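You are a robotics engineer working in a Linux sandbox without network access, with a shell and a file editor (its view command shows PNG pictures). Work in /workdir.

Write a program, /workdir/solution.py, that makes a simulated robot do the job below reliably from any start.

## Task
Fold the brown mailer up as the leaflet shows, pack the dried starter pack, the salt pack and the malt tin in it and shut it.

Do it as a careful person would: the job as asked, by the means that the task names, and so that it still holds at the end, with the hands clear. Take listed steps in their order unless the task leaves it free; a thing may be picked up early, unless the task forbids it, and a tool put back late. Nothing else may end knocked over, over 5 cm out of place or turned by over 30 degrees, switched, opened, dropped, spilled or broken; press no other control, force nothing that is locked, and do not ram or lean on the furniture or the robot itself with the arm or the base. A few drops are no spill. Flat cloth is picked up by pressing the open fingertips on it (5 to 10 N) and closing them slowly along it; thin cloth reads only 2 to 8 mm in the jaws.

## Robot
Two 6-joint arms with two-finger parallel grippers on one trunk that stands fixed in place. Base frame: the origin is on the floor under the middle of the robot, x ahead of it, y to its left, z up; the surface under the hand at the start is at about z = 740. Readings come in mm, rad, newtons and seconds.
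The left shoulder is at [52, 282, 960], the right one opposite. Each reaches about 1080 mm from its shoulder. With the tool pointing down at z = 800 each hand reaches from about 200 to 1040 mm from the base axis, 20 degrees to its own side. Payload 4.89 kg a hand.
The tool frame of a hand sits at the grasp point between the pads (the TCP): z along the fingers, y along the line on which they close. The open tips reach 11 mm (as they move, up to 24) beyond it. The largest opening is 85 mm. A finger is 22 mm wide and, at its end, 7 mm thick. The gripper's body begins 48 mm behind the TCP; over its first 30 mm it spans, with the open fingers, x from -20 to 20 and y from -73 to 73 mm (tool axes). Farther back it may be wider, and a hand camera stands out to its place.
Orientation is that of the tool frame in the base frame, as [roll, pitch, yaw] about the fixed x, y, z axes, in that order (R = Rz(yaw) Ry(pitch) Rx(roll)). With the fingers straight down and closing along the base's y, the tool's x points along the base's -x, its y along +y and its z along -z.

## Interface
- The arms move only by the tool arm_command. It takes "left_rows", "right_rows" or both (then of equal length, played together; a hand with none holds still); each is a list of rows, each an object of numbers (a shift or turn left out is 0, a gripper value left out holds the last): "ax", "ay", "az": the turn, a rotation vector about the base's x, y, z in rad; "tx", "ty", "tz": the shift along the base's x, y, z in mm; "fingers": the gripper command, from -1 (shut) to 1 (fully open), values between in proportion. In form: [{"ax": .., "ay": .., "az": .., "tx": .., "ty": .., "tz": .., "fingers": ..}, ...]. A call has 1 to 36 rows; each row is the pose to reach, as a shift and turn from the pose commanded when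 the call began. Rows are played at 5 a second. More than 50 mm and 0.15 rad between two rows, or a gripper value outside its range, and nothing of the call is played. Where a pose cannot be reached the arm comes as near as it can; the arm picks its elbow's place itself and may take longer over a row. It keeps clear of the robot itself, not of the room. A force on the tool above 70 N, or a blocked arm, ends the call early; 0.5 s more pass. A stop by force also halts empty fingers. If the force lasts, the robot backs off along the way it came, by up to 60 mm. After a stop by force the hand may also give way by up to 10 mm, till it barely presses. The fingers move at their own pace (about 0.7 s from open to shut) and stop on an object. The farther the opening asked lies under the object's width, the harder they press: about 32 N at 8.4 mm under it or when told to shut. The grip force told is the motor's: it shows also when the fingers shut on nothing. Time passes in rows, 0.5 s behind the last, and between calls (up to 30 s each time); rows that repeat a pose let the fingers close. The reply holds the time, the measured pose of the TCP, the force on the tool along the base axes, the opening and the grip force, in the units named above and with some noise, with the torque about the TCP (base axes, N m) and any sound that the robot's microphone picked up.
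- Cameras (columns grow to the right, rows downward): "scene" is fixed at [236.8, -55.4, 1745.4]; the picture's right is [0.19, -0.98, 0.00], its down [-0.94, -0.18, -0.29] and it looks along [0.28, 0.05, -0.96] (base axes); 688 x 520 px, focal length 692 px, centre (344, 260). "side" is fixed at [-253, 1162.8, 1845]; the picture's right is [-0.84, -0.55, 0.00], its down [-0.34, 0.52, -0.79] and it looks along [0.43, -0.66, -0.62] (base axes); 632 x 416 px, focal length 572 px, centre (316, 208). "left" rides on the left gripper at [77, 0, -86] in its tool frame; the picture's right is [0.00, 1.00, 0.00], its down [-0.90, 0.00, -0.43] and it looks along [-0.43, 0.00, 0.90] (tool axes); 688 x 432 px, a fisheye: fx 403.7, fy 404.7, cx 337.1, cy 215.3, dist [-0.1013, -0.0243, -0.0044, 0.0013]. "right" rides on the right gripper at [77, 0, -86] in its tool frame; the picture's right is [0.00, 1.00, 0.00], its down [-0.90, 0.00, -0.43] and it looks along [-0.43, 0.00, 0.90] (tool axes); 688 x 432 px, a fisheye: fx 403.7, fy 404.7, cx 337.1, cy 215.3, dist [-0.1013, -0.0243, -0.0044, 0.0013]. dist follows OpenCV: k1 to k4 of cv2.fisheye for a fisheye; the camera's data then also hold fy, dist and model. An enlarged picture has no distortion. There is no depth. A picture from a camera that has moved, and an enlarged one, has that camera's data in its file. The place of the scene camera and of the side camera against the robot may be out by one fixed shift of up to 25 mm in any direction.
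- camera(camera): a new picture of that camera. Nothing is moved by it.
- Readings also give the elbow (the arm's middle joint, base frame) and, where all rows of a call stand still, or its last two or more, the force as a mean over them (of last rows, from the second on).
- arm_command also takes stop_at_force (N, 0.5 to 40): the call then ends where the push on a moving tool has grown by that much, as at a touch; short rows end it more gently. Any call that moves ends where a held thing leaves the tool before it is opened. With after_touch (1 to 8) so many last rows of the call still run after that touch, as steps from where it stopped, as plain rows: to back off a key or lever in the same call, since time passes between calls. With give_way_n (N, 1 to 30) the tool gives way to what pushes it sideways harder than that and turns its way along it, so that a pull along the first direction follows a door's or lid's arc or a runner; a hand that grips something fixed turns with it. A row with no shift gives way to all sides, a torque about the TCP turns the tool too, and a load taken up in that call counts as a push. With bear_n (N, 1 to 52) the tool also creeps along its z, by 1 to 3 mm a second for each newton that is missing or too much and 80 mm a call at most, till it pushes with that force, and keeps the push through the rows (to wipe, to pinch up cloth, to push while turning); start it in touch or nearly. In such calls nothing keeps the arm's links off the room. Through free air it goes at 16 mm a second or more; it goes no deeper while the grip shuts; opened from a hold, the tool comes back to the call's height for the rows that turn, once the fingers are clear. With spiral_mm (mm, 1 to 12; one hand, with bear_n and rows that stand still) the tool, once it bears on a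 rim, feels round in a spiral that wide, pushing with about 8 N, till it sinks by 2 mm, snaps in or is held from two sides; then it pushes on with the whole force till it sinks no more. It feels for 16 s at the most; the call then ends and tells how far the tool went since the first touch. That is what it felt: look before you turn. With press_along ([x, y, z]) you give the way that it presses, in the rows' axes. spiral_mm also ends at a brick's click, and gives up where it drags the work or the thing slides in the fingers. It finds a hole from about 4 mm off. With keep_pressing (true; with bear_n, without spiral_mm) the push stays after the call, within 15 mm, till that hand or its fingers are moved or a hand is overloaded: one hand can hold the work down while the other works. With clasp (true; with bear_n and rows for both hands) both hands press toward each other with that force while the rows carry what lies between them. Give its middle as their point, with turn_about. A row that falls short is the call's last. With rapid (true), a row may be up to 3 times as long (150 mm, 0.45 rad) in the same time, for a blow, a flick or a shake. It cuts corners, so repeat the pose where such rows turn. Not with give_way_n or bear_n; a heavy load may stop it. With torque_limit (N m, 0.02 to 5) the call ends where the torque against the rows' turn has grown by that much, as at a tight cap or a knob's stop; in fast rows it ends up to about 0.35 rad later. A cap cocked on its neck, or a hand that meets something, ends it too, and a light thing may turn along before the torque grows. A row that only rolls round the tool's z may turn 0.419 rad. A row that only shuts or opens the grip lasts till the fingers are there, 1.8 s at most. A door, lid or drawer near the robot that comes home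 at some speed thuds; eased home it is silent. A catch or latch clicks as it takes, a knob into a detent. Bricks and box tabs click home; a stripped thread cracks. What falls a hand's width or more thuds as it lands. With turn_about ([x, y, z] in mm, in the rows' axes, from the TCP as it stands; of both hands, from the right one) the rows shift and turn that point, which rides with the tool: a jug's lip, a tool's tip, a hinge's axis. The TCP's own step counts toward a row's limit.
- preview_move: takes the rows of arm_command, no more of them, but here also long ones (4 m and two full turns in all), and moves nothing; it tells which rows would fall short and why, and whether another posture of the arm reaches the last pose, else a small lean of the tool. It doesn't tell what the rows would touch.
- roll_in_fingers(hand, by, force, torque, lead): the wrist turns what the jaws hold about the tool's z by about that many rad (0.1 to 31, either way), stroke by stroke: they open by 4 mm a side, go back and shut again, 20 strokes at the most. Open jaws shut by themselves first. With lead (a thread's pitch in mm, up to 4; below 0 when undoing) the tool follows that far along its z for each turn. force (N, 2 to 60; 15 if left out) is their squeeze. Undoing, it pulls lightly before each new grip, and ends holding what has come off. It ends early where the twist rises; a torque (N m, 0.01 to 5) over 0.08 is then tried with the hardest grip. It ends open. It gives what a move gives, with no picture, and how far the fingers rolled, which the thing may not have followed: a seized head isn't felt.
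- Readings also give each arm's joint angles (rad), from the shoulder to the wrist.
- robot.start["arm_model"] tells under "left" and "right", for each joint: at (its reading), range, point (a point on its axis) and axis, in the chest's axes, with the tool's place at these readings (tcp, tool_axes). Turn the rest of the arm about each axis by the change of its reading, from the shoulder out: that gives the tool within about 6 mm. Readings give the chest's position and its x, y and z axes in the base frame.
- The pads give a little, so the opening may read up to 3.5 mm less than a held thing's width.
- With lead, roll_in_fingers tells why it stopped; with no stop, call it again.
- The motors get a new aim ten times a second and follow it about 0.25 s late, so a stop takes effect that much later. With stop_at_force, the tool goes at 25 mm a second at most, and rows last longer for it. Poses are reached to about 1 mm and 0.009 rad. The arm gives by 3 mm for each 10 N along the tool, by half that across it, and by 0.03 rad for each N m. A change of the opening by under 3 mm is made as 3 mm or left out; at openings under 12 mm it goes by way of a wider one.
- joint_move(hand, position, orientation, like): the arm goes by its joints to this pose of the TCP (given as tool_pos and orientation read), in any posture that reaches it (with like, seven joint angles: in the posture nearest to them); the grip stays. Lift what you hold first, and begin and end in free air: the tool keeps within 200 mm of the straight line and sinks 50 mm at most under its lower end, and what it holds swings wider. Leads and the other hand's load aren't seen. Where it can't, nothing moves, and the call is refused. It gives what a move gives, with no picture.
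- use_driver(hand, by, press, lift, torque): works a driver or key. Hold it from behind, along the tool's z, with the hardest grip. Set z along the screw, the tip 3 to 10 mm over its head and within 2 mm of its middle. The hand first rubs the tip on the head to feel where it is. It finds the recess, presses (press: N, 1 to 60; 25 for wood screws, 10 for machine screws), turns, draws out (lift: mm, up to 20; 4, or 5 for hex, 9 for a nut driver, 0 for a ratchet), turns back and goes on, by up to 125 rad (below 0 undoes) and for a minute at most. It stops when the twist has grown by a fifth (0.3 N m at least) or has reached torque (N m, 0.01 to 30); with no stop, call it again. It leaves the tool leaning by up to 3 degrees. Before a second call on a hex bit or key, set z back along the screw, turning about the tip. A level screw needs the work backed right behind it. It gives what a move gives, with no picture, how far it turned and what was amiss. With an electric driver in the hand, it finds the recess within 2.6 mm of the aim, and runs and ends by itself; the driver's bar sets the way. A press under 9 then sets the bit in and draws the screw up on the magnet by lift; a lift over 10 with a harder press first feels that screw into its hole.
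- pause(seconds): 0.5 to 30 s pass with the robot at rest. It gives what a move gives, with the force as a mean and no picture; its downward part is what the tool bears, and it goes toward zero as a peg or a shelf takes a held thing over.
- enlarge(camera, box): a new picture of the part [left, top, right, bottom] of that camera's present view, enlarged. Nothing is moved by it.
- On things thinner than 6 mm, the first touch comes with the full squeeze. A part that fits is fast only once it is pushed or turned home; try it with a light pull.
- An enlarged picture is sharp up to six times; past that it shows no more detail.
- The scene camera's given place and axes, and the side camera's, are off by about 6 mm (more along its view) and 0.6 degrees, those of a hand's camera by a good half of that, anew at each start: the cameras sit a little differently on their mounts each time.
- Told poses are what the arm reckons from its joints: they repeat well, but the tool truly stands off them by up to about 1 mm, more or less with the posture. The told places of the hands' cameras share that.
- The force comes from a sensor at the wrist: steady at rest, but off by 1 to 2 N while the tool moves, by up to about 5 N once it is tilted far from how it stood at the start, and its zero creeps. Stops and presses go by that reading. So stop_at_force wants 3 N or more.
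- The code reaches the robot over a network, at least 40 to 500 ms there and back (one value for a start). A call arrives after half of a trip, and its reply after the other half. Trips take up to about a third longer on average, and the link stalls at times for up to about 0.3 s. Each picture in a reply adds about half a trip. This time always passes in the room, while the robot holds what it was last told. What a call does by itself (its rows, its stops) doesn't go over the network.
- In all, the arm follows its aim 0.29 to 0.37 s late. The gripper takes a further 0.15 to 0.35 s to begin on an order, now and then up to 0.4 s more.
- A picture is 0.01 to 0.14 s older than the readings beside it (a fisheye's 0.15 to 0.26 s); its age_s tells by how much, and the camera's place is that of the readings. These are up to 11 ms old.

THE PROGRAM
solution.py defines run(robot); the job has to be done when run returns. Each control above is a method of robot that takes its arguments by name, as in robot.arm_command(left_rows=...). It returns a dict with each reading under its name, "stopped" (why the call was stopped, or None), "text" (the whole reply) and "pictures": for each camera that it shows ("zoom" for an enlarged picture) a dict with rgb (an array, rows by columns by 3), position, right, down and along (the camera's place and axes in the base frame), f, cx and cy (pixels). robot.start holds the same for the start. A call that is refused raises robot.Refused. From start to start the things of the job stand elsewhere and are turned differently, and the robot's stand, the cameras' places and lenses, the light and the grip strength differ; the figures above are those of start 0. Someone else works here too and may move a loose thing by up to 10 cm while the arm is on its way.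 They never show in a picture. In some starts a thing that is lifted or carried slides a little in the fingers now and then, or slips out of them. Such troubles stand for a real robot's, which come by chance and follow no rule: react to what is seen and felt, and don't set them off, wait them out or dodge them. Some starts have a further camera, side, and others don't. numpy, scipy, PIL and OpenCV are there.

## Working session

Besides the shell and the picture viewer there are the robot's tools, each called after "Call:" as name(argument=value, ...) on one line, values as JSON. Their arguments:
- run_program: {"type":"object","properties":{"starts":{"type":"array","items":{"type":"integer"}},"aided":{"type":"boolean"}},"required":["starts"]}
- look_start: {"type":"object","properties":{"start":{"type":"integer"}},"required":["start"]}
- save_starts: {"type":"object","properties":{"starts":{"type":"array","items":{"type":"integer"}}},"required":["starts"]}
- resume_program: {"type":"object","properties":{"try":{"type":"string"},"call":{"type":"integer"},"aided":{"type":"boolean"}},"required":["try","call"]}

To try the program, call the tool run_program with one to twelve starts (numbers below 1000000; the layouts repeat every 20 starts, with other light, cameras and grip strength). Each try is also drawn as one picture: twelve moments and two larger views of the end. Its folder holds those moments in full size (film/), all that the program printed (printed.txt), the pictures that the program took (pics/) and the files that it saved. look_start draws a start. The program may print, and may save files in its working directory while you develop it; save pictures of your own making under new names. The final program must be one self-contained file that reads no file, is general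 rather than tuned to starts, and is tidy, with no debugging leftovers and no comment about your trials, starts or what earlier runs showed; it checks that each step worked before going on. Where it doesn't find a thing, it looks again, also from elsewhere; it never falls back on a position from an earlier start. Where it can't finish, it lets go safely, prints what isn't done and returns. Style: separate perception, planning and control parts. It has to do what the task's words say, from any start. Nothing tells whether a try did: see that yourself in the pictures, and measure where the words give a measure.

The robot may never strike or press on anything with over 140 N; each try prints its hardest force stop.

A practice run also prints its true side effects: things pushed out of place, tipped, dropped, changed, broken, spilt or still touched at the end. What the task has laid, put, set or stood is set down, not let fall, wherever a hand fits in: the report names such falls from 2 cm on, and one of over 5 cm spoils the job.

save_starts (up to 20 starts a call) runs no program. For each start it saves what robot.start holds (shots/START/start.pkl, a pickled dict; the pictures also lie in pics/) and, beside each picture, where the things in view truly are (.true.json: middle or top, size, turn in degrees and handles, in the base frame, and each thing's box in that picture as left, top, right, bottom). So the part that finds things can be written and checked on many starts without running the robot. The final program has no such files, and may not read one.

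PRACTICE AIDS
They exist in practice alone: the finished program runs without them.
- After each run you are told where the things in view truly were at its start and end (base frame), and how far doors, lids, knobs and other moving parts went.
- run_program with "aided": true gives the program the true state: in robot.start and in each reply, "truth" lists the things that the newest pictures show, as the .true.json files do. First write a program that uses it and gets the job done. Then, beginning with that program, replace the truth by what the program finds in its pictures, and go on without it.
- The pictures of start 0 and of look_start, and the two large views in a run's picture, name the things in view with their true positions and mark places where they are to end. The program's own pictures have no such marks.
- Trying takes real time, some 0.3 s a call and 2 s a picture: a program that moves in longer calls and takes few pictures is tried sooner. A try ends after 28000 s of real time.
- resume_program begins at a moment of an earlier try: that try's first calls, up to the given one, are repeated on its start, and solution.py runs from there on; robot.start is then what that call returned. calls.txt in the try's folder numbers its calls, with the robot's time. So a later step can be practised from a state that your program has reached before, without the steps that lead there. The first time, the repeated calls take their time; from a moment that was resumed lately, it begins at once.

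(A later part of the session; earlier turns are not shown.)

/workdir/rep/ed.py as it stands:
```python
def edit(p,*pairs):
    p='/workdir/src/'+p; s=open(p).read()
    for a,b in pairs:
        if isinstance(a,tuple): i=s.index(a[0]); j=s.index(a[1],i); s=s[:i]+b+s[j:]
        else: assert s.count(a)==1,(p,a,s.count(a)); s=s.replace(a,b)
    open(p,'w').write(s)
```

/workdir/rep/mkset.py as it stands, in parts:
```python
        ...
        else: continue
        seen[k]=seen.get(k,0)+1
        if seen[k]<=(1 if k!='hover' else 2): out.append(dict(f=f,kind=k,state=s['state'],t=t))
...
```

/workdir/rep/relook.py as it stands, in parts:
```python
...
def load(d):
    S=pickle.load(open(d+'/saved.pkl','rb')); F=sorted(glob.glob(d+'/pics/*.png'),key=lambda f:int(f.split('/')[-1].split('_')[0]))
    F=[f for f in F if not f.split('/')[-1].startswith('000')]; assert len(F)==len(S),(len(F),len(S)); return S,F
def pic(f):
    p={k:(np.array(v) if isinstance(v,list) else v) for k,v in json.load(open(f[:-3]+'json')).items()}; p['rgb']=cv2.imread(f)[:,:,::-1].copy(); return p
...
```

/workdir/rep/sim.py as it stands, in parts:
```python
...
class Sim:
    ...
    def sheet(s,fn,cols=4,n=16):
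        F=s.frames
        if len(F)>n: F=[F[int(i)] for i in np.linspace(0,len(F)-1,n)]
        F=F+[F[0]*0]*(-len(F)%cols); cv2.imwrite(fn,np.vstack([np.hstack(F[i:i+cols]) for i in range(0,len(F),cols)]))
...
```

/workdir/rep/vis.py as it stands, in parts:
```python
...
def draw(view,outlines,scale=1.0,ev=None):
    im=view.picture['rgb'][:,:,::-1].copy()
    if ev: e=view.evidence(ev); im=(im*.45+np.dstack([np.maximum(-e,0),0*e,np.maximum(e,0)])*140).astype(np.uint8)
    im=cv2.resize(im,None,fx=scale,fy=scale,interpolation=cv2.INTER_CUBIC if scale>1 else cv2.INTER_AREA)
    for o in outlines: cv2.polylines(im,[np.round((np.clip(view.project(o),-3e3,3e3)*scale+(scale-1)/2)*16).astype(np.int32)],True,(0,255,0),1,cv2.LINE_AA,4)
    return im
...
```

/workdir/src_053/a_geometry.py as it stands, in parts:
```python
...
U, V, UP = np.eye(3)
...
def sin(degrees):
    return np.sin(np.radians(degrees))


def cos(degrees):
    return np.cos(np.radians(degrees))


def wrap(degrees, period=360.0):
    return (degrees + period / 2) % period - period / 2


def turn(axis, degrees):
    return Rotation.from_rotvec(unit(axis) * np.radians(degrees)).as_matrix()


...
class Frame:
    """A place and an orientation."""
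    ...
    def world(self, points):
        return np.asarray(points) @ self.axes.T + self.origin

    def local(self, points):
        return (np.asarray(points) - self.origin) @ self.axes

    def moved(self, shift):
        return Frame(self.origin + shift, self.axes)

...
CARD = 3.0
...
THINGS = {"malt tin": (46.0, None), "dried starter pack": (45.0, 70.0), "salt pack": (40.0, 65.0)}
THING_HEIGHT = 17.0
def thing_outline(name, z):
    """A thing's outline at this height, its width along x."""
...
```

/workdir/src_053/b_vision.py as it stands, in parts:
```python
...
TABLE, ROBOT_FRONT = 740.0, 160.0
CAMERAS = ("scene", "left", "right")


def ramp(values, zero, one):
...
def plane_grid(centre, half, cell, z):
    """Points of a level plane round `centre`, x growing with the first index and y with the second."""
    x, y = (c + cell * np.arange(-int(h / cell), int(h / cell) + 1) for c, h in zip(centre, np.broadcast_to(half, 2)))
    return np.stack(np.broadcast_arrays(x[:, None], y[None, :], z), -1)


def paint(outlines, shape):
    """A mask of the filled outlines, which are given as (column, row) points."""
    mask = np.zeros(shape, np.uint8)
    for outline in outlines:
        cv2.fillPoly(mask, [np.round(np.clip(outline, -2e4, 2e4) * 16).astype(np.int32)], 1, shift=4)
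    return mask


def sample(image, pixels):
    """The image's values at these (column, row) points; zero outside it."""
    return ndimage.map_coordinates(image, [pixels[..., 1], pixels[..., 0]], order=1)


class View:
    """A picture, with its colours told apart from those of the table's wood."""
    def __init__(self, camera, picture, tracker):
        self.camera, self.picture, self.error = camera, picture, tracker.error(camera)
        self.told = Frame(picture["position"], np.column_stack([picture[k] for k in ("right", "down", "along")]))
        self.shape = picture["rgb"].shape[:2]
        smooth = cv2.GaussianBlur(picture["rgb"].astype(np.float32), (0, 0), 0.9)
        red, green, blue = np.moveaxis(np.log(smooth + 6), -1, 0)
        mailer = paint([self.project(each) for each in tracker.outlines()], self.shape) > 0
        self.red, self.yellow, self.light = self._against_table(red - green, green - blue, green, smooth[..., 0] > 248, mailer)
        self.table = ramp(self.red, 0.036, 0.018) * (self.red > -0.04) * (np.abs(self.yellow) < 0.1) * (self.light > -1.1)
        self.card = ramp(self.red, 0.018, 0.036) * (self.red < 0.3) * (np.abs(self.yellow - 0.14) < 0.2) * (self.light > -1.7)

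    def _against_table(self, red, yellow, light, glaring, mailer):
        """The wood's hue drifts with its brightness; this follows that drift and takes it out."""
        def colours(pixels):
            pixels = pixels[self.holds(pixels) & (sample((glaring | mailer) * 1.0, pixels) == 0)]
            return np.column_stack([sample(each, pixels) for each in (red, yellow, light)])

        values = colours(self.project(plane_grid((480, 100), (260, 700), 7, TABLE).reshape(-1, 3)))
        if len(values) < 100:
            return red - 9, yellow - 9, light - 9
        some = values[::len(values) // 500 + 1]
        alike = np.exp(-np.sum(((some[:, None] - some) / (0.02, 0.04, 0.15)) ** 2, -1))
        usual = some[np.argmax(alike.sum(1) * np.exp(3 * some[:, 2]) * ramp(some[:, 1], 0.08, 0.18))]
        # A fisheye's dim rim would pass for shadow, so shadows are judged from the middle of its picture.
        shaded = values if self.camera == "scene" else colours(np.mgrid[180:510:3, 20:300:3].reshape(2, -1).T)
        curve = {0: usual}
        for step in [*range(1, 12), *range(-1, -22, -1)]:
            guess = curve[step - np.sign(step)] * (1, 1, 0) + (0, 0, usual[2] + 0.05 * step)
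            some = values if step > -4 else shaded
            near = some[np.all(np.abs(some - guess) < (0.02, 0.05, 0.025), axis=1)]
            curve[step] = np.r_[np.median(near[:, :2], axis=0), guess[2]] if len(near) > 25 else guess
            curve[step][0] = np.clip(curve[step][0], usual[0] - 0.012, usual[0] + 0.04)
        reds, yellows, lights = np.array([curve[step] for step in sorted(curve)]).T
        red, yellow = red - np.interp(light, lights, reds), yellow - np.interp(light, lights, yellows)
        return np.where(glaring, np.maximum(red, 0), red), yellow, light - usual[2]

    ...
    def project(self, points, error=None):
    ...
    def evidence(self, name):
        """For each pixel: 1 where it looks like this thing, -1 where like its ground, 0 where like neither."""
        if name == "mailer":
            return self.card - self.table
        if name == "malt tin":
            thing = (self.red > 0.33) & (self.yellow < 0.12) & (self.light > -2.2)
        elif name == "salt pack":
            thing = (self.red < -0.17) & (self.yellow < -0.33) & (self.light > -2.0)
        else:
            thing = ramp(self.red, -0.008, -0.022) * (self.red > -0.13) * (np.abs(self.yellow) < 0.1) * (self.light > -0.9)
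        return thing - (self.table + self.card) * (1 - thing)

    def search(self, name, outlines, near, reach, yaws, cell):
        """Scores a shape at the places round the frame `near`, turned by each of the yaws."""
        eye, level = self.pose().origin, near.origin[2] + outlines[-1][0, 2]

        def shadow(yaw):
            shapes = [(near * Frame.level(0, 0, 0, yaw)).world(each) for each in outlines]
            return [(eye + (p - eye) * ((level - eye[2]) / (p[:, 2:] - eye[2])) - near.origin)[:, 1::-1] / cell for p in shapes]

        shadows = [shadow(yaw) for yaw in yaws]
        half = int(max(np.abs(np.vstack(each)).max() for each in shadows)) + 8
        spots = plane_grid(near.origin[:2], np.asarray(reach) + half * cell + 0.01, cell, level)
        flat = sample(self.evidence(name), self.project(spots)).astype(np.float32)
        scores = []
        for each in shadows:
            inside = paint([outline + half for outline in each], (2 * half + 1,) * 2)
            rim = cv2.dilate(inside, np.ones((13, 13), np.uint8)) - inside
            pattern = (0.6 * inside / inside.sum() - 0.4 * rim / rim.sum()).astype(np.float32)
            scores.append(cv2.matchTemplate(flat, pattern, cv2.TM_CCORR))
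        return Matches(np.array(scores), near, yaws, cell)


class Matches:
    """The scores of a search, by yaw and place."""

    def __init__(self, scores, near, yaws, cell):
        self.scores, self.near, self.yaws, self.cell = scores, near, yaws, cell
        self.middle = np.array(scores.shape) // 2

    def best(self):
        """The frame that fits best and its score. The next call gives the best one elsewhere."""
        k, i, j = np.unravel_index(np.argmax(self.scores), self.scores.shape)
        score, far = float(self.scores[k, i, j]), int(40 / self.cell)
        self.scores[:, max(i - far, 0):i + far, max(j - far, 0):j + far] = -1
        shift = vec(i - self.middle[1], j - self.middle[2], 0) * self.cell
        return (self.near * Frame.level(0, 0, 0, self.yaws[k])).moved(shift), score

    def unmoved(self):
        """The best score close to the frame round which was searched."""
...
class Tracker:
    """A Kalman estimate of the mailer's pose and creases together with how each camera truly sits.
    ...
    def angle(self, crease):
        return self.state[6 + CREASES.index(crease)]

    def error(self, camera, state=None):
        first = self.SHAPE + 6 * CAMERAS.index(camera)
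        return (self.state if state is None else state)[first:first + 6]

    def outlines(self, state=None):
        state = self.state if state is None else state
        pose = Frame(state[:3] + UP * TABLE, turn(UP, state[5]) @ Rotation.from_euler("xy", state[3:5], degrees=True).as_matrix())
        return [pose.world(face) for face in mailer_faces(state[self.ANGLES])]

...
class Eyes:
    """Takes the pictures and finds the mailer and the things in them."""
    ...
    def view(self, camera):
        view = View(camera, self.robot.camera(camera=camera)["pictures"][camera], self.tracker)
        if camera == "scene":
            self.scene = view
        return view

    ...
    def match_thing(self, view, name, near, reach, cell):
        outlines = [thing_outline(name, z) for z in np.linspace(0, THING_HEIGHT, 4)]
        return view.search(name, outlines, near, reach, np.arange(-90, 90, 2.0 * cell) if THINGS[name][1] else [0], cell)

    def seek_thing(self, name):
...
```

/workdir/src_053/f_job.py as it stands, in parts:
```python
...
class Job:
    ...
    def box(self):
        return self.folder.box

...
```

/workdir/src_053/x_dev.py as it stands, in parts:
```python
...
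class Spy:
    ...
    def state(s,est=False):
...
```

```bash
cd /workdir; cat > rep/evalst.py <<'E'
from relook import *
from multiprocessing import Pool
NAME='dried starter pack'
SET=pickle.load(open('/tmp/starter_set.pkl','rb'))
def parts(view,near,reach,cell,g0):
    name=NAME; outlines=[thing_outline(name,z) for z in np.linspace(0,THING_HEIGHT,4)]; yaws=np.arange(-90,90,2.0*cell)
    M=view.search(name,outlines,near,reach,yaws,cell)
    level=near.origin[2]+THING_HEIGHT; half=int(45/cell)+4
    spots=plane_grid(near.origin[:2],np.asarray(reach)+half*cell+0.01,cell,level)
    px=view.project(spots)
    light=ndimage.map_coordinates(view.light-view.yellow/2,[px[...,1],px[...,0]],order=1,mode='nearest')
    sl=lambda im,s:np.array([ndimage.gaussian_filter(im,s,order=o) for o in ((1,0),(0,1))],np.float32)
    g=sl(light,0.8); g/=np.hypot(*g)+g0
    E=[]
    for y in yaws:
        top=((near*Frame.level(0,0,0,y)).world(outlines[-1])-near.origin)[:,1::-1]/cell
        m=cv2.resize(paint([(top+half)*4+1.5],((2*half+1)*4,)*2).astype(np.float32),None,fx=.25,fy=.25,interpolation=cv2.INTER_AREA)
        p=sl(m,0.6); p/=np.hypot(*p).sum()
        E.append(sum(cv2.matchTemplate(a,b,cv2.TM_CCORR) for a,b in zip(g,p)))
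    return M,np.array(E)
def one(a):
    o,gain=a; p=pic(o['f']); p['rgb']=np.clip(p['rgb']*gain,0,255).astype(np.uint8)
    T=Tracker(); T.state[:]=o['state']; v=View('right' if o['kind']=='hover' else 'scene',p,T)
    c=np.array(o['t']['centre']); near=Frame.level(c[0],c[1],TABLE+(3 if o['kind']=='box' else 0),o['t']['yaw']-90)
    M,E=parts(v,near,130 if o['kind']!='scene' else 300,2.5,0.01); H=M.scores; assert H.shape==E.shape,(H.shape,E.shape)
    m=M.middle; w=(slice(m[0]-2,m[0]+3),slice(m[1]-3,m[1]+4),slice(m[2]-3,m[2]+4))
    th,te=H[w].max(),E[w].max(); far=np.ones(H.shape,bool); far[:,m[1]-20:m[1]+21,m[2]-20:m[2]+21]=False
    out=[th,te,H[far].max(),E[far].max()]
    for f in (H+E,):
        out+=[f[w].max(),f[far].max()]
    return o['kind'],o['f'],out
if __name__=='__main__':
    for gain in map(float,sys.argv[1:]):
        R=Pool(2).map(one,[(o,gain) for o in SET[::2]])
        for k in ('hover','scene','box','notbox'):
            A=np.array([r[2] for r in R if r[0]==k]); np.set_printoptions(precision=2)
            print(gain,k,len(A),'true hue/edge, false hue/edge, true/false sum'); print('  p0 ',A.min(0),'\n  p10',np.percentile(A,10,0),'\n  p50',np.median(A,0),'\n  p90',np.percentile(A,90,0),'\n  max',A.max(0))
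E
time ./r rep/evalst.py 1 1.2
```

```text
1.0 hover 61 true hue/edge, false hue/edge, true/false sum
  p0  [ 0.   -0.03  0.12  0.4   0.01  0.37] 
  p10 [0.   0.05 0.13 0.42 0.06 0.43] 
  p50 [0.04 0.18 0.14 0.49 0.19 0.5 ] 
  p90 [0.65 0.81 0.26 0.56 1.46 0.59] 
  max [0.71 0.86 0.35 0.64 1.54 0.8 ]
1.0 scene 32 true hue/edge, false hue/edge, true/false sum
  p0  [ 0.09 -0.07  0.28  0.54 -0.08  0.51] 
  p10 [0.16 0.01 0.29 0.55 0.14 0.64] 
  p50 [0.43 0.22 0.36 0.63 0.55 0.73] 
  p90 [0.69 0.75 0.41 0.71 1.39 0.95] 
  max [0.85 0.9  0.59 0.74 1.72 0.97]
1.0 box 35 true hue/edge, false hue/edge, true/false sum
  p0  [0.46 0.78 0.1  0.56 1.24 0.36] 
  p10 [0.53 0.87 0.13 0.6  1.41 0.41] 
  p50 [0.6  0.92 0.13 0.63 1.49 0.45] 
  p90 [0.66 0.94 0.13 0.69 1.55 0.51] 
  max [0.69 0.95 0.14 0.74 1.6  0.54]
1.0 notbox 23 true hue/edge, false hue/edge, true/false sum
  p0  [0.   0.   0.   0.14 0.   0.14] 
  p10 [0.   0.   0.   0.19 0.   0.19] 
  p50 [0.   0.   0.   0.32 0.   0.32] 
  p90 [0.   0.14 0.12 0.38 0.14 0.41] 
  max [0.   0.31 0.13 0.4  0.31 0.45]
1.2 hover 61 true hue/edge, false hue/edge, true/false sum
  p0  [ 0.   -0.03  0.12  0.37  0.01  0.37] 
  p10 [0.   0.05 0.13 0.42 0.06 0.43] 
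  p50 [0.04 0.18 0.14 0.49 0.18 0.5 ] 
  p90 [0.62 0.81 0.25 0.56 1.41 0.59] 
  max [0.7  0.86 0.33 0.65 1.54 0.8 ]
1.2 scene 32 true hue/edge, false hue/edge, true/false sum
  p0  [-0.02 -0.07  0.27  0.54 -0.06  0.51] 
  p10 [0.17 0.01 0.3  0.55 0.08 0.64] 
  p50 [0.34 0.22 0.35 0.63 0.55 0.71] 
  p90 [0.68 0.74 0.4  0.71 1.13 0.95] 
  max [0.85 0.9  0.58 0.74 1.72 0.96]
1.2 box 35 true hue/edge, false hue/edge, true/false sum
  p0  [0.3  0.78 0.1  0.56 1.21 0.36] 
  p10 [0.51 0.87 0.13 0.6  1.3  0.41] 
  p50 [0.6  0.92 0.13 0.63 1.48 0.45] 
  p90 [0.65 0.94 0.13 0.69 1.56 0.51] 
  max [0.69 0.95 0.14 0.74 1.59 0.54]
1.2 notbox 23 true hue/edge, false hue/edge, true/false sum
  p0  [ 0.   -0.    0.    0.14 -0.    0.14] 
  p10 [0.   0.   0.   0.19 0.   0.19] 
  p50 [0.   0.   0.   0.32 0.   0.32] 
  p90 [0.   0.14 0.12 0.38 0.14 0.4 ] 
  max [0.   0.31 0.13 0.41 0.31 0.46]
real	0m16.792s
user	0m29.976s
sys	0m1.976s
```

```bash
cd /workdir; cat > rep/dbg.py <<'E'
from relook import *
SET=pickle.load(open('/tmp/starter_set.pkl','rb'))
ims=[]
for o in [o for o in SET if o['kind']=='hover'][::20]:
    p=pic(o['f']); T=Tracker(); T.state[:]=o['state']; v=View('right',p,T); c=o['t']['centre']
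    print(o['f'],o['t'])
    near=Frame.level(c[0],c[1],TABLE,o['t']['yaw']-90)
    ims.append(draw(v,[near.world(thing_outline('dried starter pack',17))],.6))
sheet(ims,3)
E
./r rep/dbg.py
```

```text
runs/030_start37/pics/113_right.png {'name': 'dried starter pack', 'centre': [280.0, -66.0, 748.0], 'size': [70.0, 45.0, 17.0], 'yaw': -133.0, 'tilt': 0, 'foot_top_z': [740.0, 757.0]}
runs/037_start66/pics/307_right.png {'name': 'dried starter pack', 'centre': [340.0, 76.0, 748.0], 'size': [70.0, 45.0, 17.0], 'yaw': 114.0, 'tilt': 0, 'foot_top_z': [740.0, 757.0]}
runs/044_start92/pics/138_right.png {'name': 'dried starter pack', 'centre': [321.0, -150.0, 748.0], 'size': [70.0, 45.0, 17.0], 'yaw': -120.0, 'tilt': 0, 'foot_top_z': [740.0, 757.0]}
runs/045_start109/pics/133_right.png {'name': 'dried starter pack', 'centre': [365.0, -16.0, 748.0], 'size': [70.0, 45.0, 17.0], 'yaw': -142.0, 'tilt': 0, 'foot_top_z': [740.0, 757.0]}
runs/050_start126/pics/322_right.png {'name': 'dried starter pack', 'centre': [340.0, 76.0, 748.0], 'size': [70.0, 45.0, 17.0], 'yaw': 114.0, 'tilt': 0, 'foot_top_z': [740.0, 757.0]}
runs/052_start148/pics/139_right.png {'name': 'dried starter pack', 'centre': [432.0, -210.0, 748.0], 'size': [70.0, 45.0, 17.0], 'yaw': -78.0, 'tilt': 0, 'foot_top_z': [740.0, 757.0]}
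```

View /workdir/view/a.png

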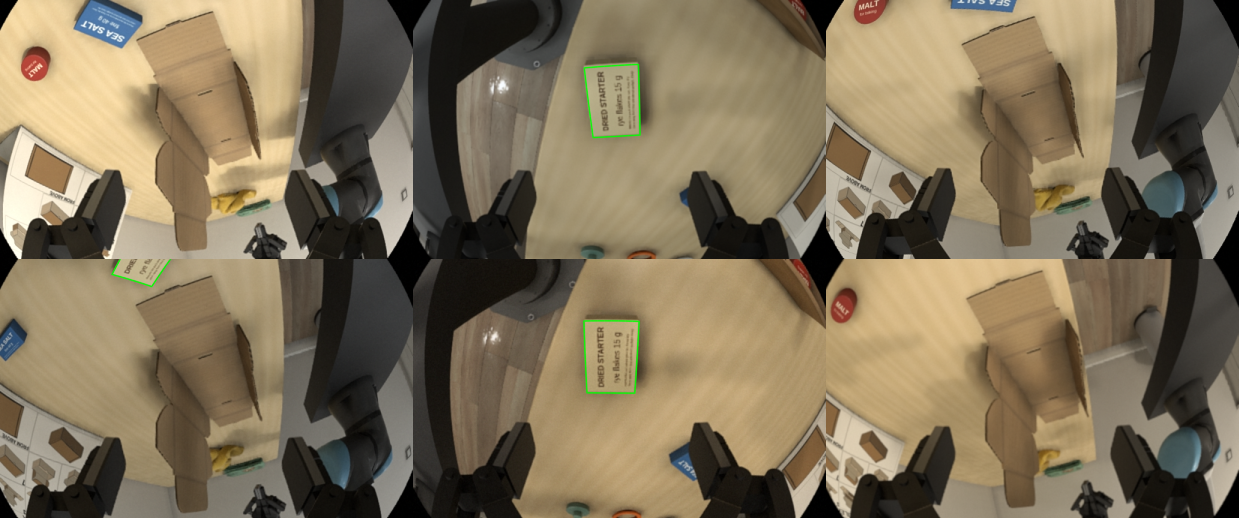

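```bash
cd /workdir; python3 - <<'E'
s=open('rep/mkset.py').read()
s=s.replace("        seen[k]=seen.get","""        if np.abs(s['state'][22:25]).max()==0: continue
        if k in('hover','notbox'):
            v=View.__new__(View); v.camera='right' if k=='hover' else 'scene'; v.picture=j; T=Tracker(); T.state[:]=s['state']; v.error=T.error(v.camera); v.told=Frame(np.array(j['position']),np.column_stack([j[q] for q in ('right','down','along')]))
            px=v.project(c)
            if not(120<px[0]<570 and 80<px[1]<(260 if k=='hover' else 440)): continue
        seen[k]=seen.get""")
open('rep/mkset.py','w').write(s)
E
./r rep/mkset.py; sed -i 's/SET\[::2\]/SET/' rep/evalst.py; ./r rep/evalst.py 1 1.25
```

```text
Counter({'hover': 81, 'scene': 67, 'box': 63}) 67
1.0 hover 81 true hue/edge, false hue/edge, true/false sum
  p0  [0.18 0.66 0.12 0.42 0.97 0.34] 
  p10 [0.52 0.71 0.14 0.46 1.26 0.41] 
  p50 [0.65 0.79 0.24 0.52 1.43 0.55] 
  p90 [0.7  0.83 0.32 0.6  1.5  0.72] 
  max [0.77 0.86 0.44 0.64 1.59 0.8 ]
1.0 scene 67 true hue/edge, false hue/edge, true/false sum
  p0  [0.45 0.73 0.28 0.52 1.12 0.5 ] 
  p10 [0.57 0.83 0.31 0.56 1.42 0.62] 
  p50 [0.69 0.86 0.35 0.62 1.54 0.7 ] 
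  p90 [0.8  0.88 0.39 0.72 1.67 0.96] 
  max [0.84 0.9  0.61 0.75 1.72 1.05]
1.0 box 63 true hue/edge, false hue/edge, true/false sum
  p0  [0.46 0.76 0.09 0.56 1.24 0.36] 
  p10 [0.53 0.81 0.12 0.61 1.37 0.39] 
  p50 [0.6  0.91 0.13 0.64 1.49 0.45] 
  p90 [0.67 0.94 0.13 0.69 1.55 0.52] 
  max [0.69 0.95 0.14 0.74 1.6  0.61]
1.0 notbox 0 true hue/edge, false hue/edge, true/false sumTraceback (most recent call last):
  File "/workdir/rep/evalst.py", line 37, in <module>
    print(gain,k,len(A),'true hue/edge, false hue/edge, true/false sum'); print('  p0 ',A.min(0),'\n  p10',np.percentile(A,10,0),'\n  p50',np.median(A,0),'\n  p90',np.percentile(A,90,0),'\n  max',A.max(0))
                                                                                        ~~~~~^^^
    return umr_minimum(a, axis, None, out, keepdims, initial, where)
ValueError: zero-size array to reduction operation minimum which has no identity
```

```bash
cd /workdir; python3 - <<'E'
import pickle,numpy as np
S=pickle.load(open('/tmp/starter_set.pkl','rb'))
st=np.zeros(40); st[:2]=(450,220); st[5]=-90; st[6:22]=90
print(len(S[0]['state']))
s=open('rep/evalst.py').read()
s=s.replace("for k in ('hover','scene','box','notbox')","for k in ('hover','scene','box')")
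s=s.replace("g=sl(light,0.8); g/=np.hypot(*g)+g0","g=sl(light,0.7)-HP*sl(light,2.0); g/=np.hypot(*g)+G0")
s=s.replace("NAME='dried","G0=float(os.environ.get('G0',.01)); HP=float(os.environ.get('HP',0))\nNAME='dried")
s=s.replace("print('  p0 ',A.min(0),'\\n  p10',np.percentile(A,10,0),'\\n  p50',np.median(A,0),'\\n  p90',np.percentile(A,90,0),'\\n  max',A.max(0))","print('   min',A.min(0),'p50',np.median(A,0),'max',A.max(0))")
s=s.replace("print(gain,k,len(A),'true hue/edge, false hue/edge, true/false sum');","print(gain,k,end='');")
open('rep/evalst.py','w').write(s)
E
for c in "0.01 0" "0.03 0" "0.01 1" "0.02 1"; do set -- $c; echo G0 $1 HP $2; G0=$1 HP=$2 ./r rep/evalst.py 1 1.3; done
```

```text
40
G0 0.01 HP 0
1.0 hover   min [0.18 0.63 0.12 0.42 0.95 0.33] p50 [0.65 0.77 0.24 0.52 1.41 0.54] max [0.77 0.84 0.44 0.64 1.57 0.78]
1.0 scene   min [0.45 0.71 0.28 0.51 1.09 0.49] p50 [0.69 0.86 0.35 0.62 1.53 0.7 ] max [0.84 0.9  0.61 0.75 1.72 1.04]
1.0 box   min [0.46 0.71 0.09 0.54 1.18 0.35] p50 [0.6  0.88 0.13 0.63 1.46 0.45] max [0.69 0.95 0.14 0.73 1.58 0.6 ]
1.3 hover   min [-0.02  0.63  0.12  0.42  0.69  0.33] p50 [0.24 0.76 0.24 0.52 0.99 0.53] max [0.7  0.85 0.35 0.64 1.53 0.77]
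1.3 scene   min [0.24 0.7  0.24 0.51 0.92 0.54] p50 [0.48 0.86 0.35 0.62 1.31 0.69] max [0.84 0.9  0.41 0.75 1.7  1.  ]
1.3 box   min [0.24 0.71 0.09 0.55 1.11 0.36] p50 [0.58 0.88 0.13 0.63 1.43 0.45] max [0.69 0.95 0.15 0.74 1.59 0.6 ]
G0 0.03 HP 0
1.0 hover   min [0.18 0.56 0.12 0.29 0.84 0.27] p50 [0.65 0.67 0.24 0.4  1.32 0.44] max [0.77 0.75 0.44 0.52 1.47 0.72]
1.0 scene   min [0.45 0.59 0.28 0.4  0.99 0.44] p50 [0.69 0.73 0.35 0.49 1.41 0.59] max [0.84 0.79 0.61 0.64 1.59 0.89]
1.0 box   min [0.46 0.65 0.09 0.43 1.11 0.24] p50 [0.6  0.81 0.13 0.49 1.39 0.34] max [0.69 0.9  0.14 0.56 1.53 0.46]
1.3 hover   min [-0.02  0.53  0.12  0.3   0.59  0.28] p50 [0.24 0.67 0.24 0.41 0.9  0.43] max [0.7  0.76 0.35 0.52 1.44 0.72]
1.3 scene   min [0.24 0.59 0.24 0.39 0.82 0.48] p50 [0.48 0.73 0.35 0.5  1.18 0.58] max [0.84 0.79 0.41 0.64 1.6  0.89]
1.3 box   min [0.24 0.65 0.09 0.43 1.05 0.26] p50 [0.58 0.81 0.13 0.5  1.37 0.34] max [0.69 0.9  0.15 0.57 1.54 0.46]
G0 0.01 HP 1
1.0 hover   min [0.18 0.52 0.12 0.28 0.82 0.27] p50 [0.65 0.66 0.24 0.42 1.31 0.54] max [0.77 0.73 0.44 0.6  1.48 0.75]
1.0 scene   min [0.45 0.62 0.28 0.4  0.98 0.45] p50 [0.69 0.74 0.35 0.47 1.41 0.65] max [0.84 0.8  0.61 0.61 1.6  0.82]
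1.0 box   min [0.46 0.35 0.09 0.4  0.82 0.22] p50 [0.6  0.57 0.13 0.46 1.2  0.46] max [0.69 0.77 0.14 0.56 1.34 0.57]
1.3 hover   min [-0.02  0.52  0.12  0.28  0.55  0.28] p50 [0.24 0.66 0.24 0.42 0.87 0.54] max [0.7  0.73 0.35 0.61 1.42 0.75]
1.3 scene   min [0.24 0.62 0.24 0.4  0.81 0.52] p50 [0.48 0.74 0.35 0.48 1.2  0.65] max [0.84 0.8  0.41 0.61 1.6  0.81]
1.3 box   min [0.24 0.35 0.09 0.41 0.77 0.22] p50 [0.58 0.57 0.13 0.46 1.17 0.47] max [0.69 0.77 0.15 0.57 1.33 0.57]
G0 0.02 HP 1
1.0 hover   min [0.18 0.49 0.12 0.23 0.76 0.25] p50 [0.65 0.61 0.24 0.36 1.25 0.5 ] max [0.77 0.67 0.44 0.52 1.42 0.69]
1.0 scene   min [0.45 0.54 0.28 0.32 0.91 0.41] p50 [0.69 0.65 0.35 0.39 1.33 0.6 ] max [0.84 0.71 0.61 0.52 1.53 0.74]
1.0 box   min [0.46 0.34 0.09 0.35 0.82 0.17] p50 [0.6  0.55 0.13 0.39 1.17 0.4 ] max [0.69 0.73 0.14 0.49 1.3  0.5 ]
1.3 hover   min [-0.02  0.49  0.12  0.23  0.49  0.26] p50 [0.24 0.6  0.24 0.36 0.82 0.5 ] max [0.7  0.67 0.35 0.52 1.37 0.69]
1.3 scene   min [0.24 0.55 0.24 0.32 0.74 0.46] p50 [0.48 0.65 0.35 0.39 1.12 0.59] max [0.84 0.71 0.41 0.51 1.53 0.73]
1.3 box   min [0.24 0.34 0.09 0.35 0.75 0.17] p50 [0.58 0.55 0.13 0.39 1.14 0.41] max [0.69 0.74 0.15 0.49 1.31 0.5 ]
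```

```bash
cd /workdir; python3 - <<'E'
s=open('rep/evalst.py').read()
s=s.replace("""        p=sl(m,0.6); p/=np.hypot(*p).sum()
        E.append(sum(cv2.matchTemplate(a,b,cv2.TM_CCORR) for a,b in zip(g,p)))""","""        p=sl(m,0.6); sides=[]
        for k in range(4):
            a=near.yaw+y+90*k; n=np.float32([cos(a),sin(a)]); w=np.maximum(np.tensordot(n,p,1),0); w=w*(w>.15*w.max())
            sides.append(cv2.matchTemplate(np.tensordot(n,g,1),w/w.sum(),cv2.TM_CCORR))
        E.append(np.min(sides,0))""")
open('rep/evalst.py','w').write(s)
E
for c in "0.01 0" "0.03 0" "0.01 1" "0.02 .5"; do set -- $c; echo G0 $1 HP $2; G0=$1 HP=$2 ./r rep/evalst.py 1 1.3; done
```

```text
G0 0.01 HP 0
1.0 hover   min [0.18 0.33 0.12 0.24 0.82 0.15] p50 [0.65 0.69 0.24 0.35 1.32 0.31] max [0.77 0.81 0.44 0.47 1.51 0.57]
1.0 scene   min [0.45 0.6  0.28 0.32 0.96 0.27] p50 [0.69 0.82 0.35 0.41 1.5  0.52] max [0.84 0.88 0.61 0.55 1.69 0.86]
1.0 box   min [0.46 0.37 0.09 0.39 0.87 0.15] p50 [0.6  0.81 0.13 0.5  1.39 0.26] max [0.69 0.92 0.14 0.58 1.51 0.39]
1.3 hover   min [-0.02  0.33  0.12  0.25  0.61  0.16] p50 [0.24 0.68 0.24 0.35 0.84 0.29] max [0.7  0.81 0.35 0.48 1.51 0.59]
1.3 scene   min [0.24 0.49 0.24 0.32 0.79 0.28] p50 [0.48 0.82 0.35 0.41 1.27 0.51] max [0.84 0.88 0.41 0.55 1.66 0.74]
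1.3 box   min [0.24 0.37 0.09 0.39 0.86 0.16] p50 [0.58 0.81 0.13 0.5  1.35 0.26] max [0.69 0.92 0.15 0.58 1.51 0.39]
G0 0.03 HP 0
1.0 hover   min [0.18 0.23 0.12 0.15 0.72 0.13] p50 [0.65 0.58 0.24 0.22 1.22 0.23] max [0.77 0.71 0.44 0.29 1.41 0.53]
1.0 scene   min [0.45 0.51 0.28 0.2  0.94 0.22] p50 [0.69 0.69 0.35 0.28 1.36 0.4 ] max [0.84 0.76 0.61 0.44 1.55 0.77]
1.0 box   min [0.46 0.33 0.09 0.25 0.83 0.1 ] p50 [0.6  0.72 0.13 0.34 1.31 0.15] max [0.69 0.85 0.14 0.43 1.45 0.32]
1.3 hover   min [-0.02  0.24  0.12  0.15  0.45  0.12] p50 [0.24 0.58 0.24 0.22 0.76 0.22] max [0.7  0.71 0.35 0.29 1.41 0.4 ]
1.3 scene   min [0.24 0.47 0.24 0.2  0.77 0.22] p50 [0.48 0.68 0.35 0.29 1.13 0.4 ] max [0.84 0.76 0.41 0.45 1.54 0.63]
1.3 box   min [0.24 0.33 0.09 0.25 0.83 0.1 ] p50 [0.58 0.72 0.13 0.34 1.27 0.15] max [0.69 0.86 0.15 0.44 1.45 0.32]
G0 0.01 HP 1
1.0 hover   min [0.18 0.36 0.12 0.13 0.76 0.12] p50 [0.65 0.58 0.24 0.25 1.21 0.33] max [0.77 0.72 0.44 0.42 1.44 0.65]
1.0 scene   min [0.45 0.44 0.28 0.24 0.86 0.36] p50 [0.69 0.69 0.35 0.31 1.36 0.53] max [0.84 0.79 0.61 0.48 1.59 0.73]
1.0 box   min [ 0.46 -0.11  0.09  0.18  0.35  0.09] p50 [0.6  0.42 0.13 0.24 1.01 0.26] max [0.69 0.68 0.14 0.32 1.21 0.38]
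1.3 hover   min [-0.02  0.36  0.12  0.14  0.5   0.13] p50 [0.24 0.57 0.24 0.25 0.78 0.33] max [0.7  0.73 0.35 0.42 1.39 0.68]
1.3 scene   min [0.24 0.44 0.24 0.25 0.67 0.38] p50 [0.48 0.69 0.35 0.31 1.15 0.54] max [0.84 0.79 0.41 0.48 1.51 0.74]
1.3 box   min [ 0.24 -0.11  0.09  0.19  0.35  0.09] p50 [0.58 0.42 0.13 0.24 0.99 0.27] max [0.69 0.69 0.15 0.33 1.19 0.4 ]
G0 0.02 HP .5
1.0 hover   min [0.18 0.38 0.12 0.13 0.74 0.11] p50 [0.65 0.59 0.24 0.19 1.22 0.24] max [0.77 0.71 0.44 0.29 1.41 0.48]
1.0 scene   min [0.45 0.47 0.28 0.18 0.89 0.24] p50 [0.69 0.7  0.35 0.24 1.36 0.41] max [0.84 0.77 0.61 0.37 1.57 0.74]
1.0 box   min [0.46 0.04 0.09 0.18 0.47 0.09] p50 [0.6  0.49 0.13 0.28 1.08 0.15] max [0.69 0.84 0.14 0.38 1.4  0.24]
1.3 hover   min [-0.02  0.38  0.12  0.13  0.5   0.11] p50 [0.24 0.58 0.24 0.2  0.78 0.25] max [0.7  0.71 0.35 0.29 1.41 0.36]
1.3 scene   min [0.24 0.45 0.24 0.17 0.72 0.24] p50 [0.48 0.69 0.35 0.25 1.14 0.41] max [0.84 0.77 0.41 0.37 1.53 0.58]
1.3 box   min [0.24 0.04 0.09 0.18 0.49 0.09] p50 [0.58 0.49 0.13 0.28 1.07 0.15] max [0.69 0.85 0.15 0.38 1.39 0.24]
```

```bash
cd /workdir; sed -n 1,75p src/a_geometry.py | grep -n "^def \|^class \|^[A-Z]" ; PYTHONPATH=rep python3 - <<'E'
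from ed import edit
edit('b_vision.py',
("""        self.red, self.yellow, self.light = self._against_table(red - green, green - blue, green, smooth[..., 0] > 248, mailer)
""","""        self.glaring = smooth[..., 0] > 248
        self.red, self.yellow, self.light = self._against_table(red - green, green - blue, green, mailer)
"""),
("def _against_table(self, red, yellow, light, glaring, mailer):","def _against_table(self, red, yellow, light, mailer):"),
("sample((glaring | mailer) * 1.0","sample((self.glaring | mailer) * 1.0"),
("np.where(glaring, np.maximum(red, 0), red)","np.where(self.glaring, np.maximum(red, 0), red)"),
("""        return thing - (self.table + self.card) * (1 - thing)
""","""        return (thing - (self.table + self.card) * (1 - thing)) * ~(self.glaring & (name == PALE_THING))
"""),
("""        return Matches(np.array(scores), near, yaws, cell)
""","""        return Matches(np.array(scores), near, yaws, cell)

    def rim_scores(self, name, near, reach, yaws, cell):
        \"\"\"For the same places and yaws: how clearly a pack's top is lighter than what lies beyond its least clear side.\"\"\"
        size = np.array(THINGS[name]) / 2 / cell
        half = int(np.linalg.norm(size)) + 3
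        spots = plane_grid(near.origin[:2], np.asarray(reach) + half * cell + 0.01, cell, near.origin[2] + THING_HEIGHT)
        light = sample(self.light - self.yellow / 2, self.project(spots))
        slopes = np.stack([ndimage.gaussian_filter(light, 0.7, order) for order in ((1, 0), (0, 1))], -1)
        slopes /= np.linalg.norm(slopes, axis=-1, keepdims=True) + 0.03
        cells = plane_grid((0, 0), half, 1, 0)[..., :2]

        def side(yaw, k):
            inward, along = turn(UP, near.yaw + yaw + 90 * k)[:2, :2].T
            line = np.exp(-(cells @ inward + size[k % 2]) ** 2) * (np.abs(cells @ along) < size[1 - k % 2])
            return cv2.matchTemplate(np.float32(slopes @ inward), np.float32(line / line.sum()), cv2.TM_CCORR)

        return np.array([np.min([side(yaw, k) for k in range(4)], 0) for yaw in yaws])
"""),
("""        return view.search(name, outlines, near, reach, np.arange(-90, 90, 2.0 * cell) if THINGS[name][1] else [0], cell)
""","""        yaws = np.arange(-90, 90, 2.0 * cell) if THINGS[name][1] else [0]
        matches = view.search(name, outlines, near, reach, yaws, cell)
        if name == PALE_THING:
            matches.scores = 0.7 * matches.scores + view.rim_scores(name, near, reach, yaws, cell)
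        return matches
"""),
("""CAMERAS = ("scene", "left", "right")
""","""CAMERAS = ("scene", "left", "right")
PALE_THING = "dried starter pack"  # so like the wood in colour, and in glare not at all unlike it, that its rim counts too
"""))
E
cat > rep/evalst2.py <<'E'
from relook import *
from multiprocessing import Pool
NAME='dried starter pack'
SET=pickle.load(open('/tmp/starter_set.pkl','rb'))
st=np.zeros(40); st[:2]=(450,220); st[5]=-90; st[6:22]=60
t=dict(centre=(270,-150,748),yaw=None)
X=[dict(f='runs/053_start162/pics/%s.png'%f,kind='162'+f[4],state=st,t=t) for f in '314_right 327_right 342_right 372_right 384_right 414_right 444_right 474_right 360_right 357_right 347_zoom 389_zoom 322_scene 026_scene'.split()]
E_=Eyes(None)
def one(a):
    o,gain=a; p=pic(o['f']); p['rgb']=np.clip(p['rgb']*gain,0,255).astype(np.uint8)
    T=Tracker(); T.state[:]=o['state']; v=View('right' if o['kind'] in('hover','162r') else 'scene',p,T)
    c=np.array(o['t']['centre']); near=Frame.level(c[0]+7,c[1]-4,TABLE+(3 if o['kind']=='box' else 0),-90)
    t0=time.time(); M=E_.match_thing(v,NAME,near,{'scene':300,'162s':300,'box':80}.get(o['kind'],130),2.0 if o['kind']=='box' else 2.5); dt=time.time()-t0
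    (f,s),(f2,s2)=M.best(),M.best()
    g,sf=E_.match_thing(v,NAME,f,10,1.0).best()
    return o['kind'],o['f'],[s,sf,s2,np.linalg.norm((g.origin-c)[:2]),abs(wrap(g.yaw+90-(o['t']['yaw'] or 0),180)),dt]
if __name__=='__main__':
    np.set_printoptions(precision=2)
    for r in Pool(2).map(one,[(o,1) for o in X]): print(r[1][-13:],np.array(r[2]))
    for gain in map(float,sys.argv[1:]):
        R=Pool(2).map(one,[(o,gain) for o in SET])
        for k in ('hover','scene','box'):
            A=np.array([r[2] for r in R if r[0]==k]); print(gain,k,'min',A.min(0),'p50',np.median(A,0),'max',A.max(0))
E
echo "rough fine second err yawerr time"; ./r rep/evalst2.py 1 1.3
```

```text
17:U, V, UP = np.eye(3)
18:SIDE = {"left": -1, "right": 1}
19:OTHER = {"left": "right", "right": "left"}
22:class Trouble(Exception):
26:def vec(*values):
30:def unit(v):
34:def sin(degrees):
38:def cos(degrees):
42:def wrap(degrees, period=360.0):
46:def turn(axis, degrees):
50:def blend(first, last, part):
55:def sweep(first, last, step):
59:class Frame:
rough fine second err yawerr time
314_right.png [ 0.51  0.6   0.3   5.15 83.    0.05]
327_right.png [ 0.69  0.77  0.25  5.15 85.    0.06]
342_right.png [ 0.42  0.51  0.25  5.15 83.    0.05]
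372_right.png [ 0.57  0.59  0.29  4.3  85.    0.05]
384_right.png [ 0.48  0.5   0.26  5.15 85.    0.05]
414_right.png [ 0.49  0.58  0.28  5.15 85.    0.05]
444_right.png [ 0.52  0.51  0.25  5.15 83.    0.05]
474_right.png [ 0.52  0.48  0.27  5.15 83.    0.05]
360_right.png [ 0.72  0.8   0.32  6.5  85.    0.06]
357_right.png [ 0.64  0.44  0.35  6.71 88.    0.05]
/347_zoom.png [ 0.84  1.03  0.15 35.47 85.    0.06]
/389_zoom.png [ 0.83  1.02  0.16 35.47 85.    0.05]
322_scene.png [ 1.16  0.94  0.29 36.88 83.    0.2 ]
026_scene.png [ 1.17  0.96  0.31 36.88 83.    0.2 ]
1.0 hover min [0.59 0.76 0.09 0.5  0.   0.05] p50 [1.02 1.11 0.2  1.5  1.   0.05] max [1.16 1.26 0.46 3.2  1.   0.07]
1.0 scene min [0.81 0.66 0.19 0.5  0.   0.18] p50 [1.14 1.1  0.34 3.04 0.   0.2 ] max [1.3  1.29 0.58 5.83 1.   0.23]
1.0 box min [0.61 0.56 0.09 0.   0.   0.05] p50 [1.19 1.26 0.16 1.   1.   0.05] max [ 1.29  1.4   0.32  9.06 12.    0.06]
1.3 hover min [0.41 0.51 0.08 0.5  0.   0.05] p50 [0.8  0.94 0.25 1.5  1.   0.06] max [1.16 1.23 0.36 3.2  2.   0.07]
1.3 scene min [0.58 0.53 0.18 0.5  0.   0.19] p50 [1.09 1.02 0.35 3.04 1.   0.2 ] max [1.3  1.29 0.48 5.83 3.   0.25]
1.3 box min [0.61 0.56 0.1  0.   0.   0.05] p50 [1.17 1.25 0.17 1.   1.   0.05] max [ 1.3   1.4   0.32  9.06 12.    0.06]
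```

```bash
cd /workdir; cat > rep/evalneg.py <<'E'
from relook import *
from multiprocessing import Pool
NAME='dried starter pack'
def one(d):
    out=[]
    try: S,F=load(d)
    except Exception: return out
    if not S or len(S[0]['state'])!=40: return out
    for s,f in zip(S,F):
        if not f.endswith('zoom.png'): continue
        j=json.load(open(f[:-3]+'json')); T=Tracker(); T.state[:]=s['state']; box=T.frame
        if abs(j['f']/2100-1)>.12 or T.angle('left inner')<80 or T.angle('lid')>20: continue
        v=View('scene',pic(f),T)
        if np.abs(v.project(box.world((0,0,30)))-(344,260)).max()>30: continue
        t=s['truth'].get(NAME); ins=bool(t) and np.all(np.abs(box.local(t['centre'])[:2])<(90,50))
        g,sc=Eyes(None).match_thing(v,NAME,box.moved(UP*CARD),80,2.0).best()
        out.append((ins,sc,bool(np.all(np.abs(box.local(g.origin)[:2])<(72,38))),t and t['tilt'],f))
    return out
if __name__=='__main__':
    R=sum(Pool(2).map(one,[d for d in sorted(glob.glob('runs/0[345]*_start*')) if os.path.exists(d+'/saved.pkl')]),[])
    for flag in (True,False):
        A=sorted([r for r in R if r[0]==flag],key=lambda r:r[1]); print(flag,len(A))
        for r in (A[:6] if flag else A[-6:]): print('  %.2f'%r[1],*r[2:])
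E
./r rep/evalneg.py
```

```text
True 125
  0.58 True 0 runs/052_start150/pics/444_zoom.png
  0.58 True 0 runs/052_start150/pics/408_zoom.png
  0.60 True 0 runs/052_start150/pics/384_zoom.png
  0.64 True 0 runs/052_start150/pics/359_zoom.png
  0.65 True 0 runs/052_start157/pics/376_zoom.png
  0.68 True 0 runs/052_start157/pics/352_zoom.png
False 60
  0.20 True 0 runs/044_start95/pics/293_zoom.png
  0.20 True 0 runs/037_start64/pics/304_zoom.png
  0.21 True 0 runs/044_start86/pics/288_zoom.png
  0.21 True 0 runs/044_start85/pics/289_zoom.png
  0.22 True 0 runs/044_start92/pics/300_zoom.png
  0.26 True 0 runs/037_start64/pics/286_zoom.png
```

```bash
cd /workdir; for k in malt salt drie; do for r in True False; do echo -n "$k $r: "; grep -h "inside $k $r" runs/0[45]*/log.txt | sed 's/.*sc //; s/.*,//' | sort -n | awk '{a[NR]=$1} END {print NR, a[1],a[2],a[3],a[4],"...",a[NR-2],a[NR-1],a[NR]}'; done; done; cat src/e_skills.py | sed -n '/def fold_flap/,$p'
```

```text
malt True: 47 0.42 0.49 0.53 0.61 ... 0.79 0.80 0.83
malt False: 8 -0.18 0.17 0.18 0.23 ... 0.24 0.25 0.26
salt True: 46 0.54 0.57 0.58 0.73 ... 0.85 0.85 0.86
salt False: 14 -0.18 -0.17 -0.16 -0.15 ... -0.02 0.14 0.14
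drie True: 46 0.49 0.51 0.53 0.54 ... 0.70 0.71 0.74
drie False: 16 -0.15 -0.15 -0.14 -0.13 ... 0.10 0.10 0.12
    def fold_flap(self):
        """Creases the flap only so far that it still springs against the front wall and holds the lid."""
        crease, gap = vec(-62, HALF_DEPTH + 2, CARD / 2 + WALL + LID), 9.0
        pose = lambda a: tip_at(crease + turn(U, a) @ vec(0, 0, 33), turn(U, a) @ np.column_stack([UP, -V, U]), gap)
        self.travel("left", [(Frame(vec(-230, 0, 190), stance(-V, -60)), 40), pose(0).drawn_back(110), pose(0)])
        self.hands.grip("left", gap)
        self.move("left", [pose(a) for a in np.r_[sweep(0, 112, 8), sweep(112, 48, 8)]])
        self.hands.grip("left", 34)
        self.park("left", [pose(48).drawn_back(110)])

    def tuck_in(self):
        """Brings the lid down with the flap bent so far that it passes behind the front wall."""
        hinge, gap = vec(10, HALF_DEPTH, CARD / 2 + WALL), 44.0

        def pose(lid, flap):
            """The front finger's tip on the flap while the rear finger's lies on the lid."""
            lid_axes, flap_axes = turn(U, lid), turn(U, lid + flap)
            crease = hinge + lid_axes @ vec(0, 0, LID)
            on_flap = crease + flap_axes @ vec(0, CARD / 2, 32)
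            inward, down = lid_axes @ V, lid_axes @ -UP
            depth = CARD / 2 - (on_flap - crease) @ inward
            on_lid = on_flap + inward * depth + down * np.sqrt(gap ** 2 - depth ** 2)
            across = unit(on_lid - on_flap)
            return tip_at((on_lid + on_flap) / 2, np.column_stack([U, -across, np.cross(U, -across)]), gap)

        above = lambda v, z: finger_at(hinge + vec(0, v, z), -V, stance(U), gap)
        self.swing("right", above(-177, 195), gap)
        self.travel("right", [above(-15, 175)])
        free = self.hands.force("right")[2]
        self.move("right", [above(-15, 140), above(-18, 125), above(-30, 113), above(-45, 95), pose(32, 108), pose(40, 114)], step=12)
        for bend in (117, 125, 133):
            self.move("right", [pose(46, bend), pose(51, bend)], step=8)
            self.move("right", [pose(a, bend - 0.3 * (a - 56)) for a in sweep(54, 66, 2)] + [pose(66, bend - 3)] * 2)
            if self.hands.force("right")[2] - free < 7:
                break
        else:
            raise Trouble("the flap did not go in")
        self.move("right", [on_lid(66.5, *each) for each in zip(np.linspace(-21, -6, 9), np.linspace(48, 80, 9))])

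    def press_lid(self, first):
        """Presses the lid shut from the angle `first` with one finger, and holds it so for a while."""
        self.move("right", [on_lid(first)] * 2 + [on_lid(a) for a in sweep(first + 3, 94, 3)])
        self.hands.wait(10)
        self.park("right", [(on_lid(94)[0].moved(UP * z), 85) for z in (3, 8, 80)])


def on_lid(angle, lean=-6, opening=80):
    """The tool pose, with its opening, in which the rear fingertip lies on the lid."""
    point = vec(10, HALF_DEPTH, CARD / 2 + WALL) + turn(U, angle) @ vec(0, CARD / 2, 58)
    return finger_at(point, V, stance(U, 0, lean), opening), opening
```

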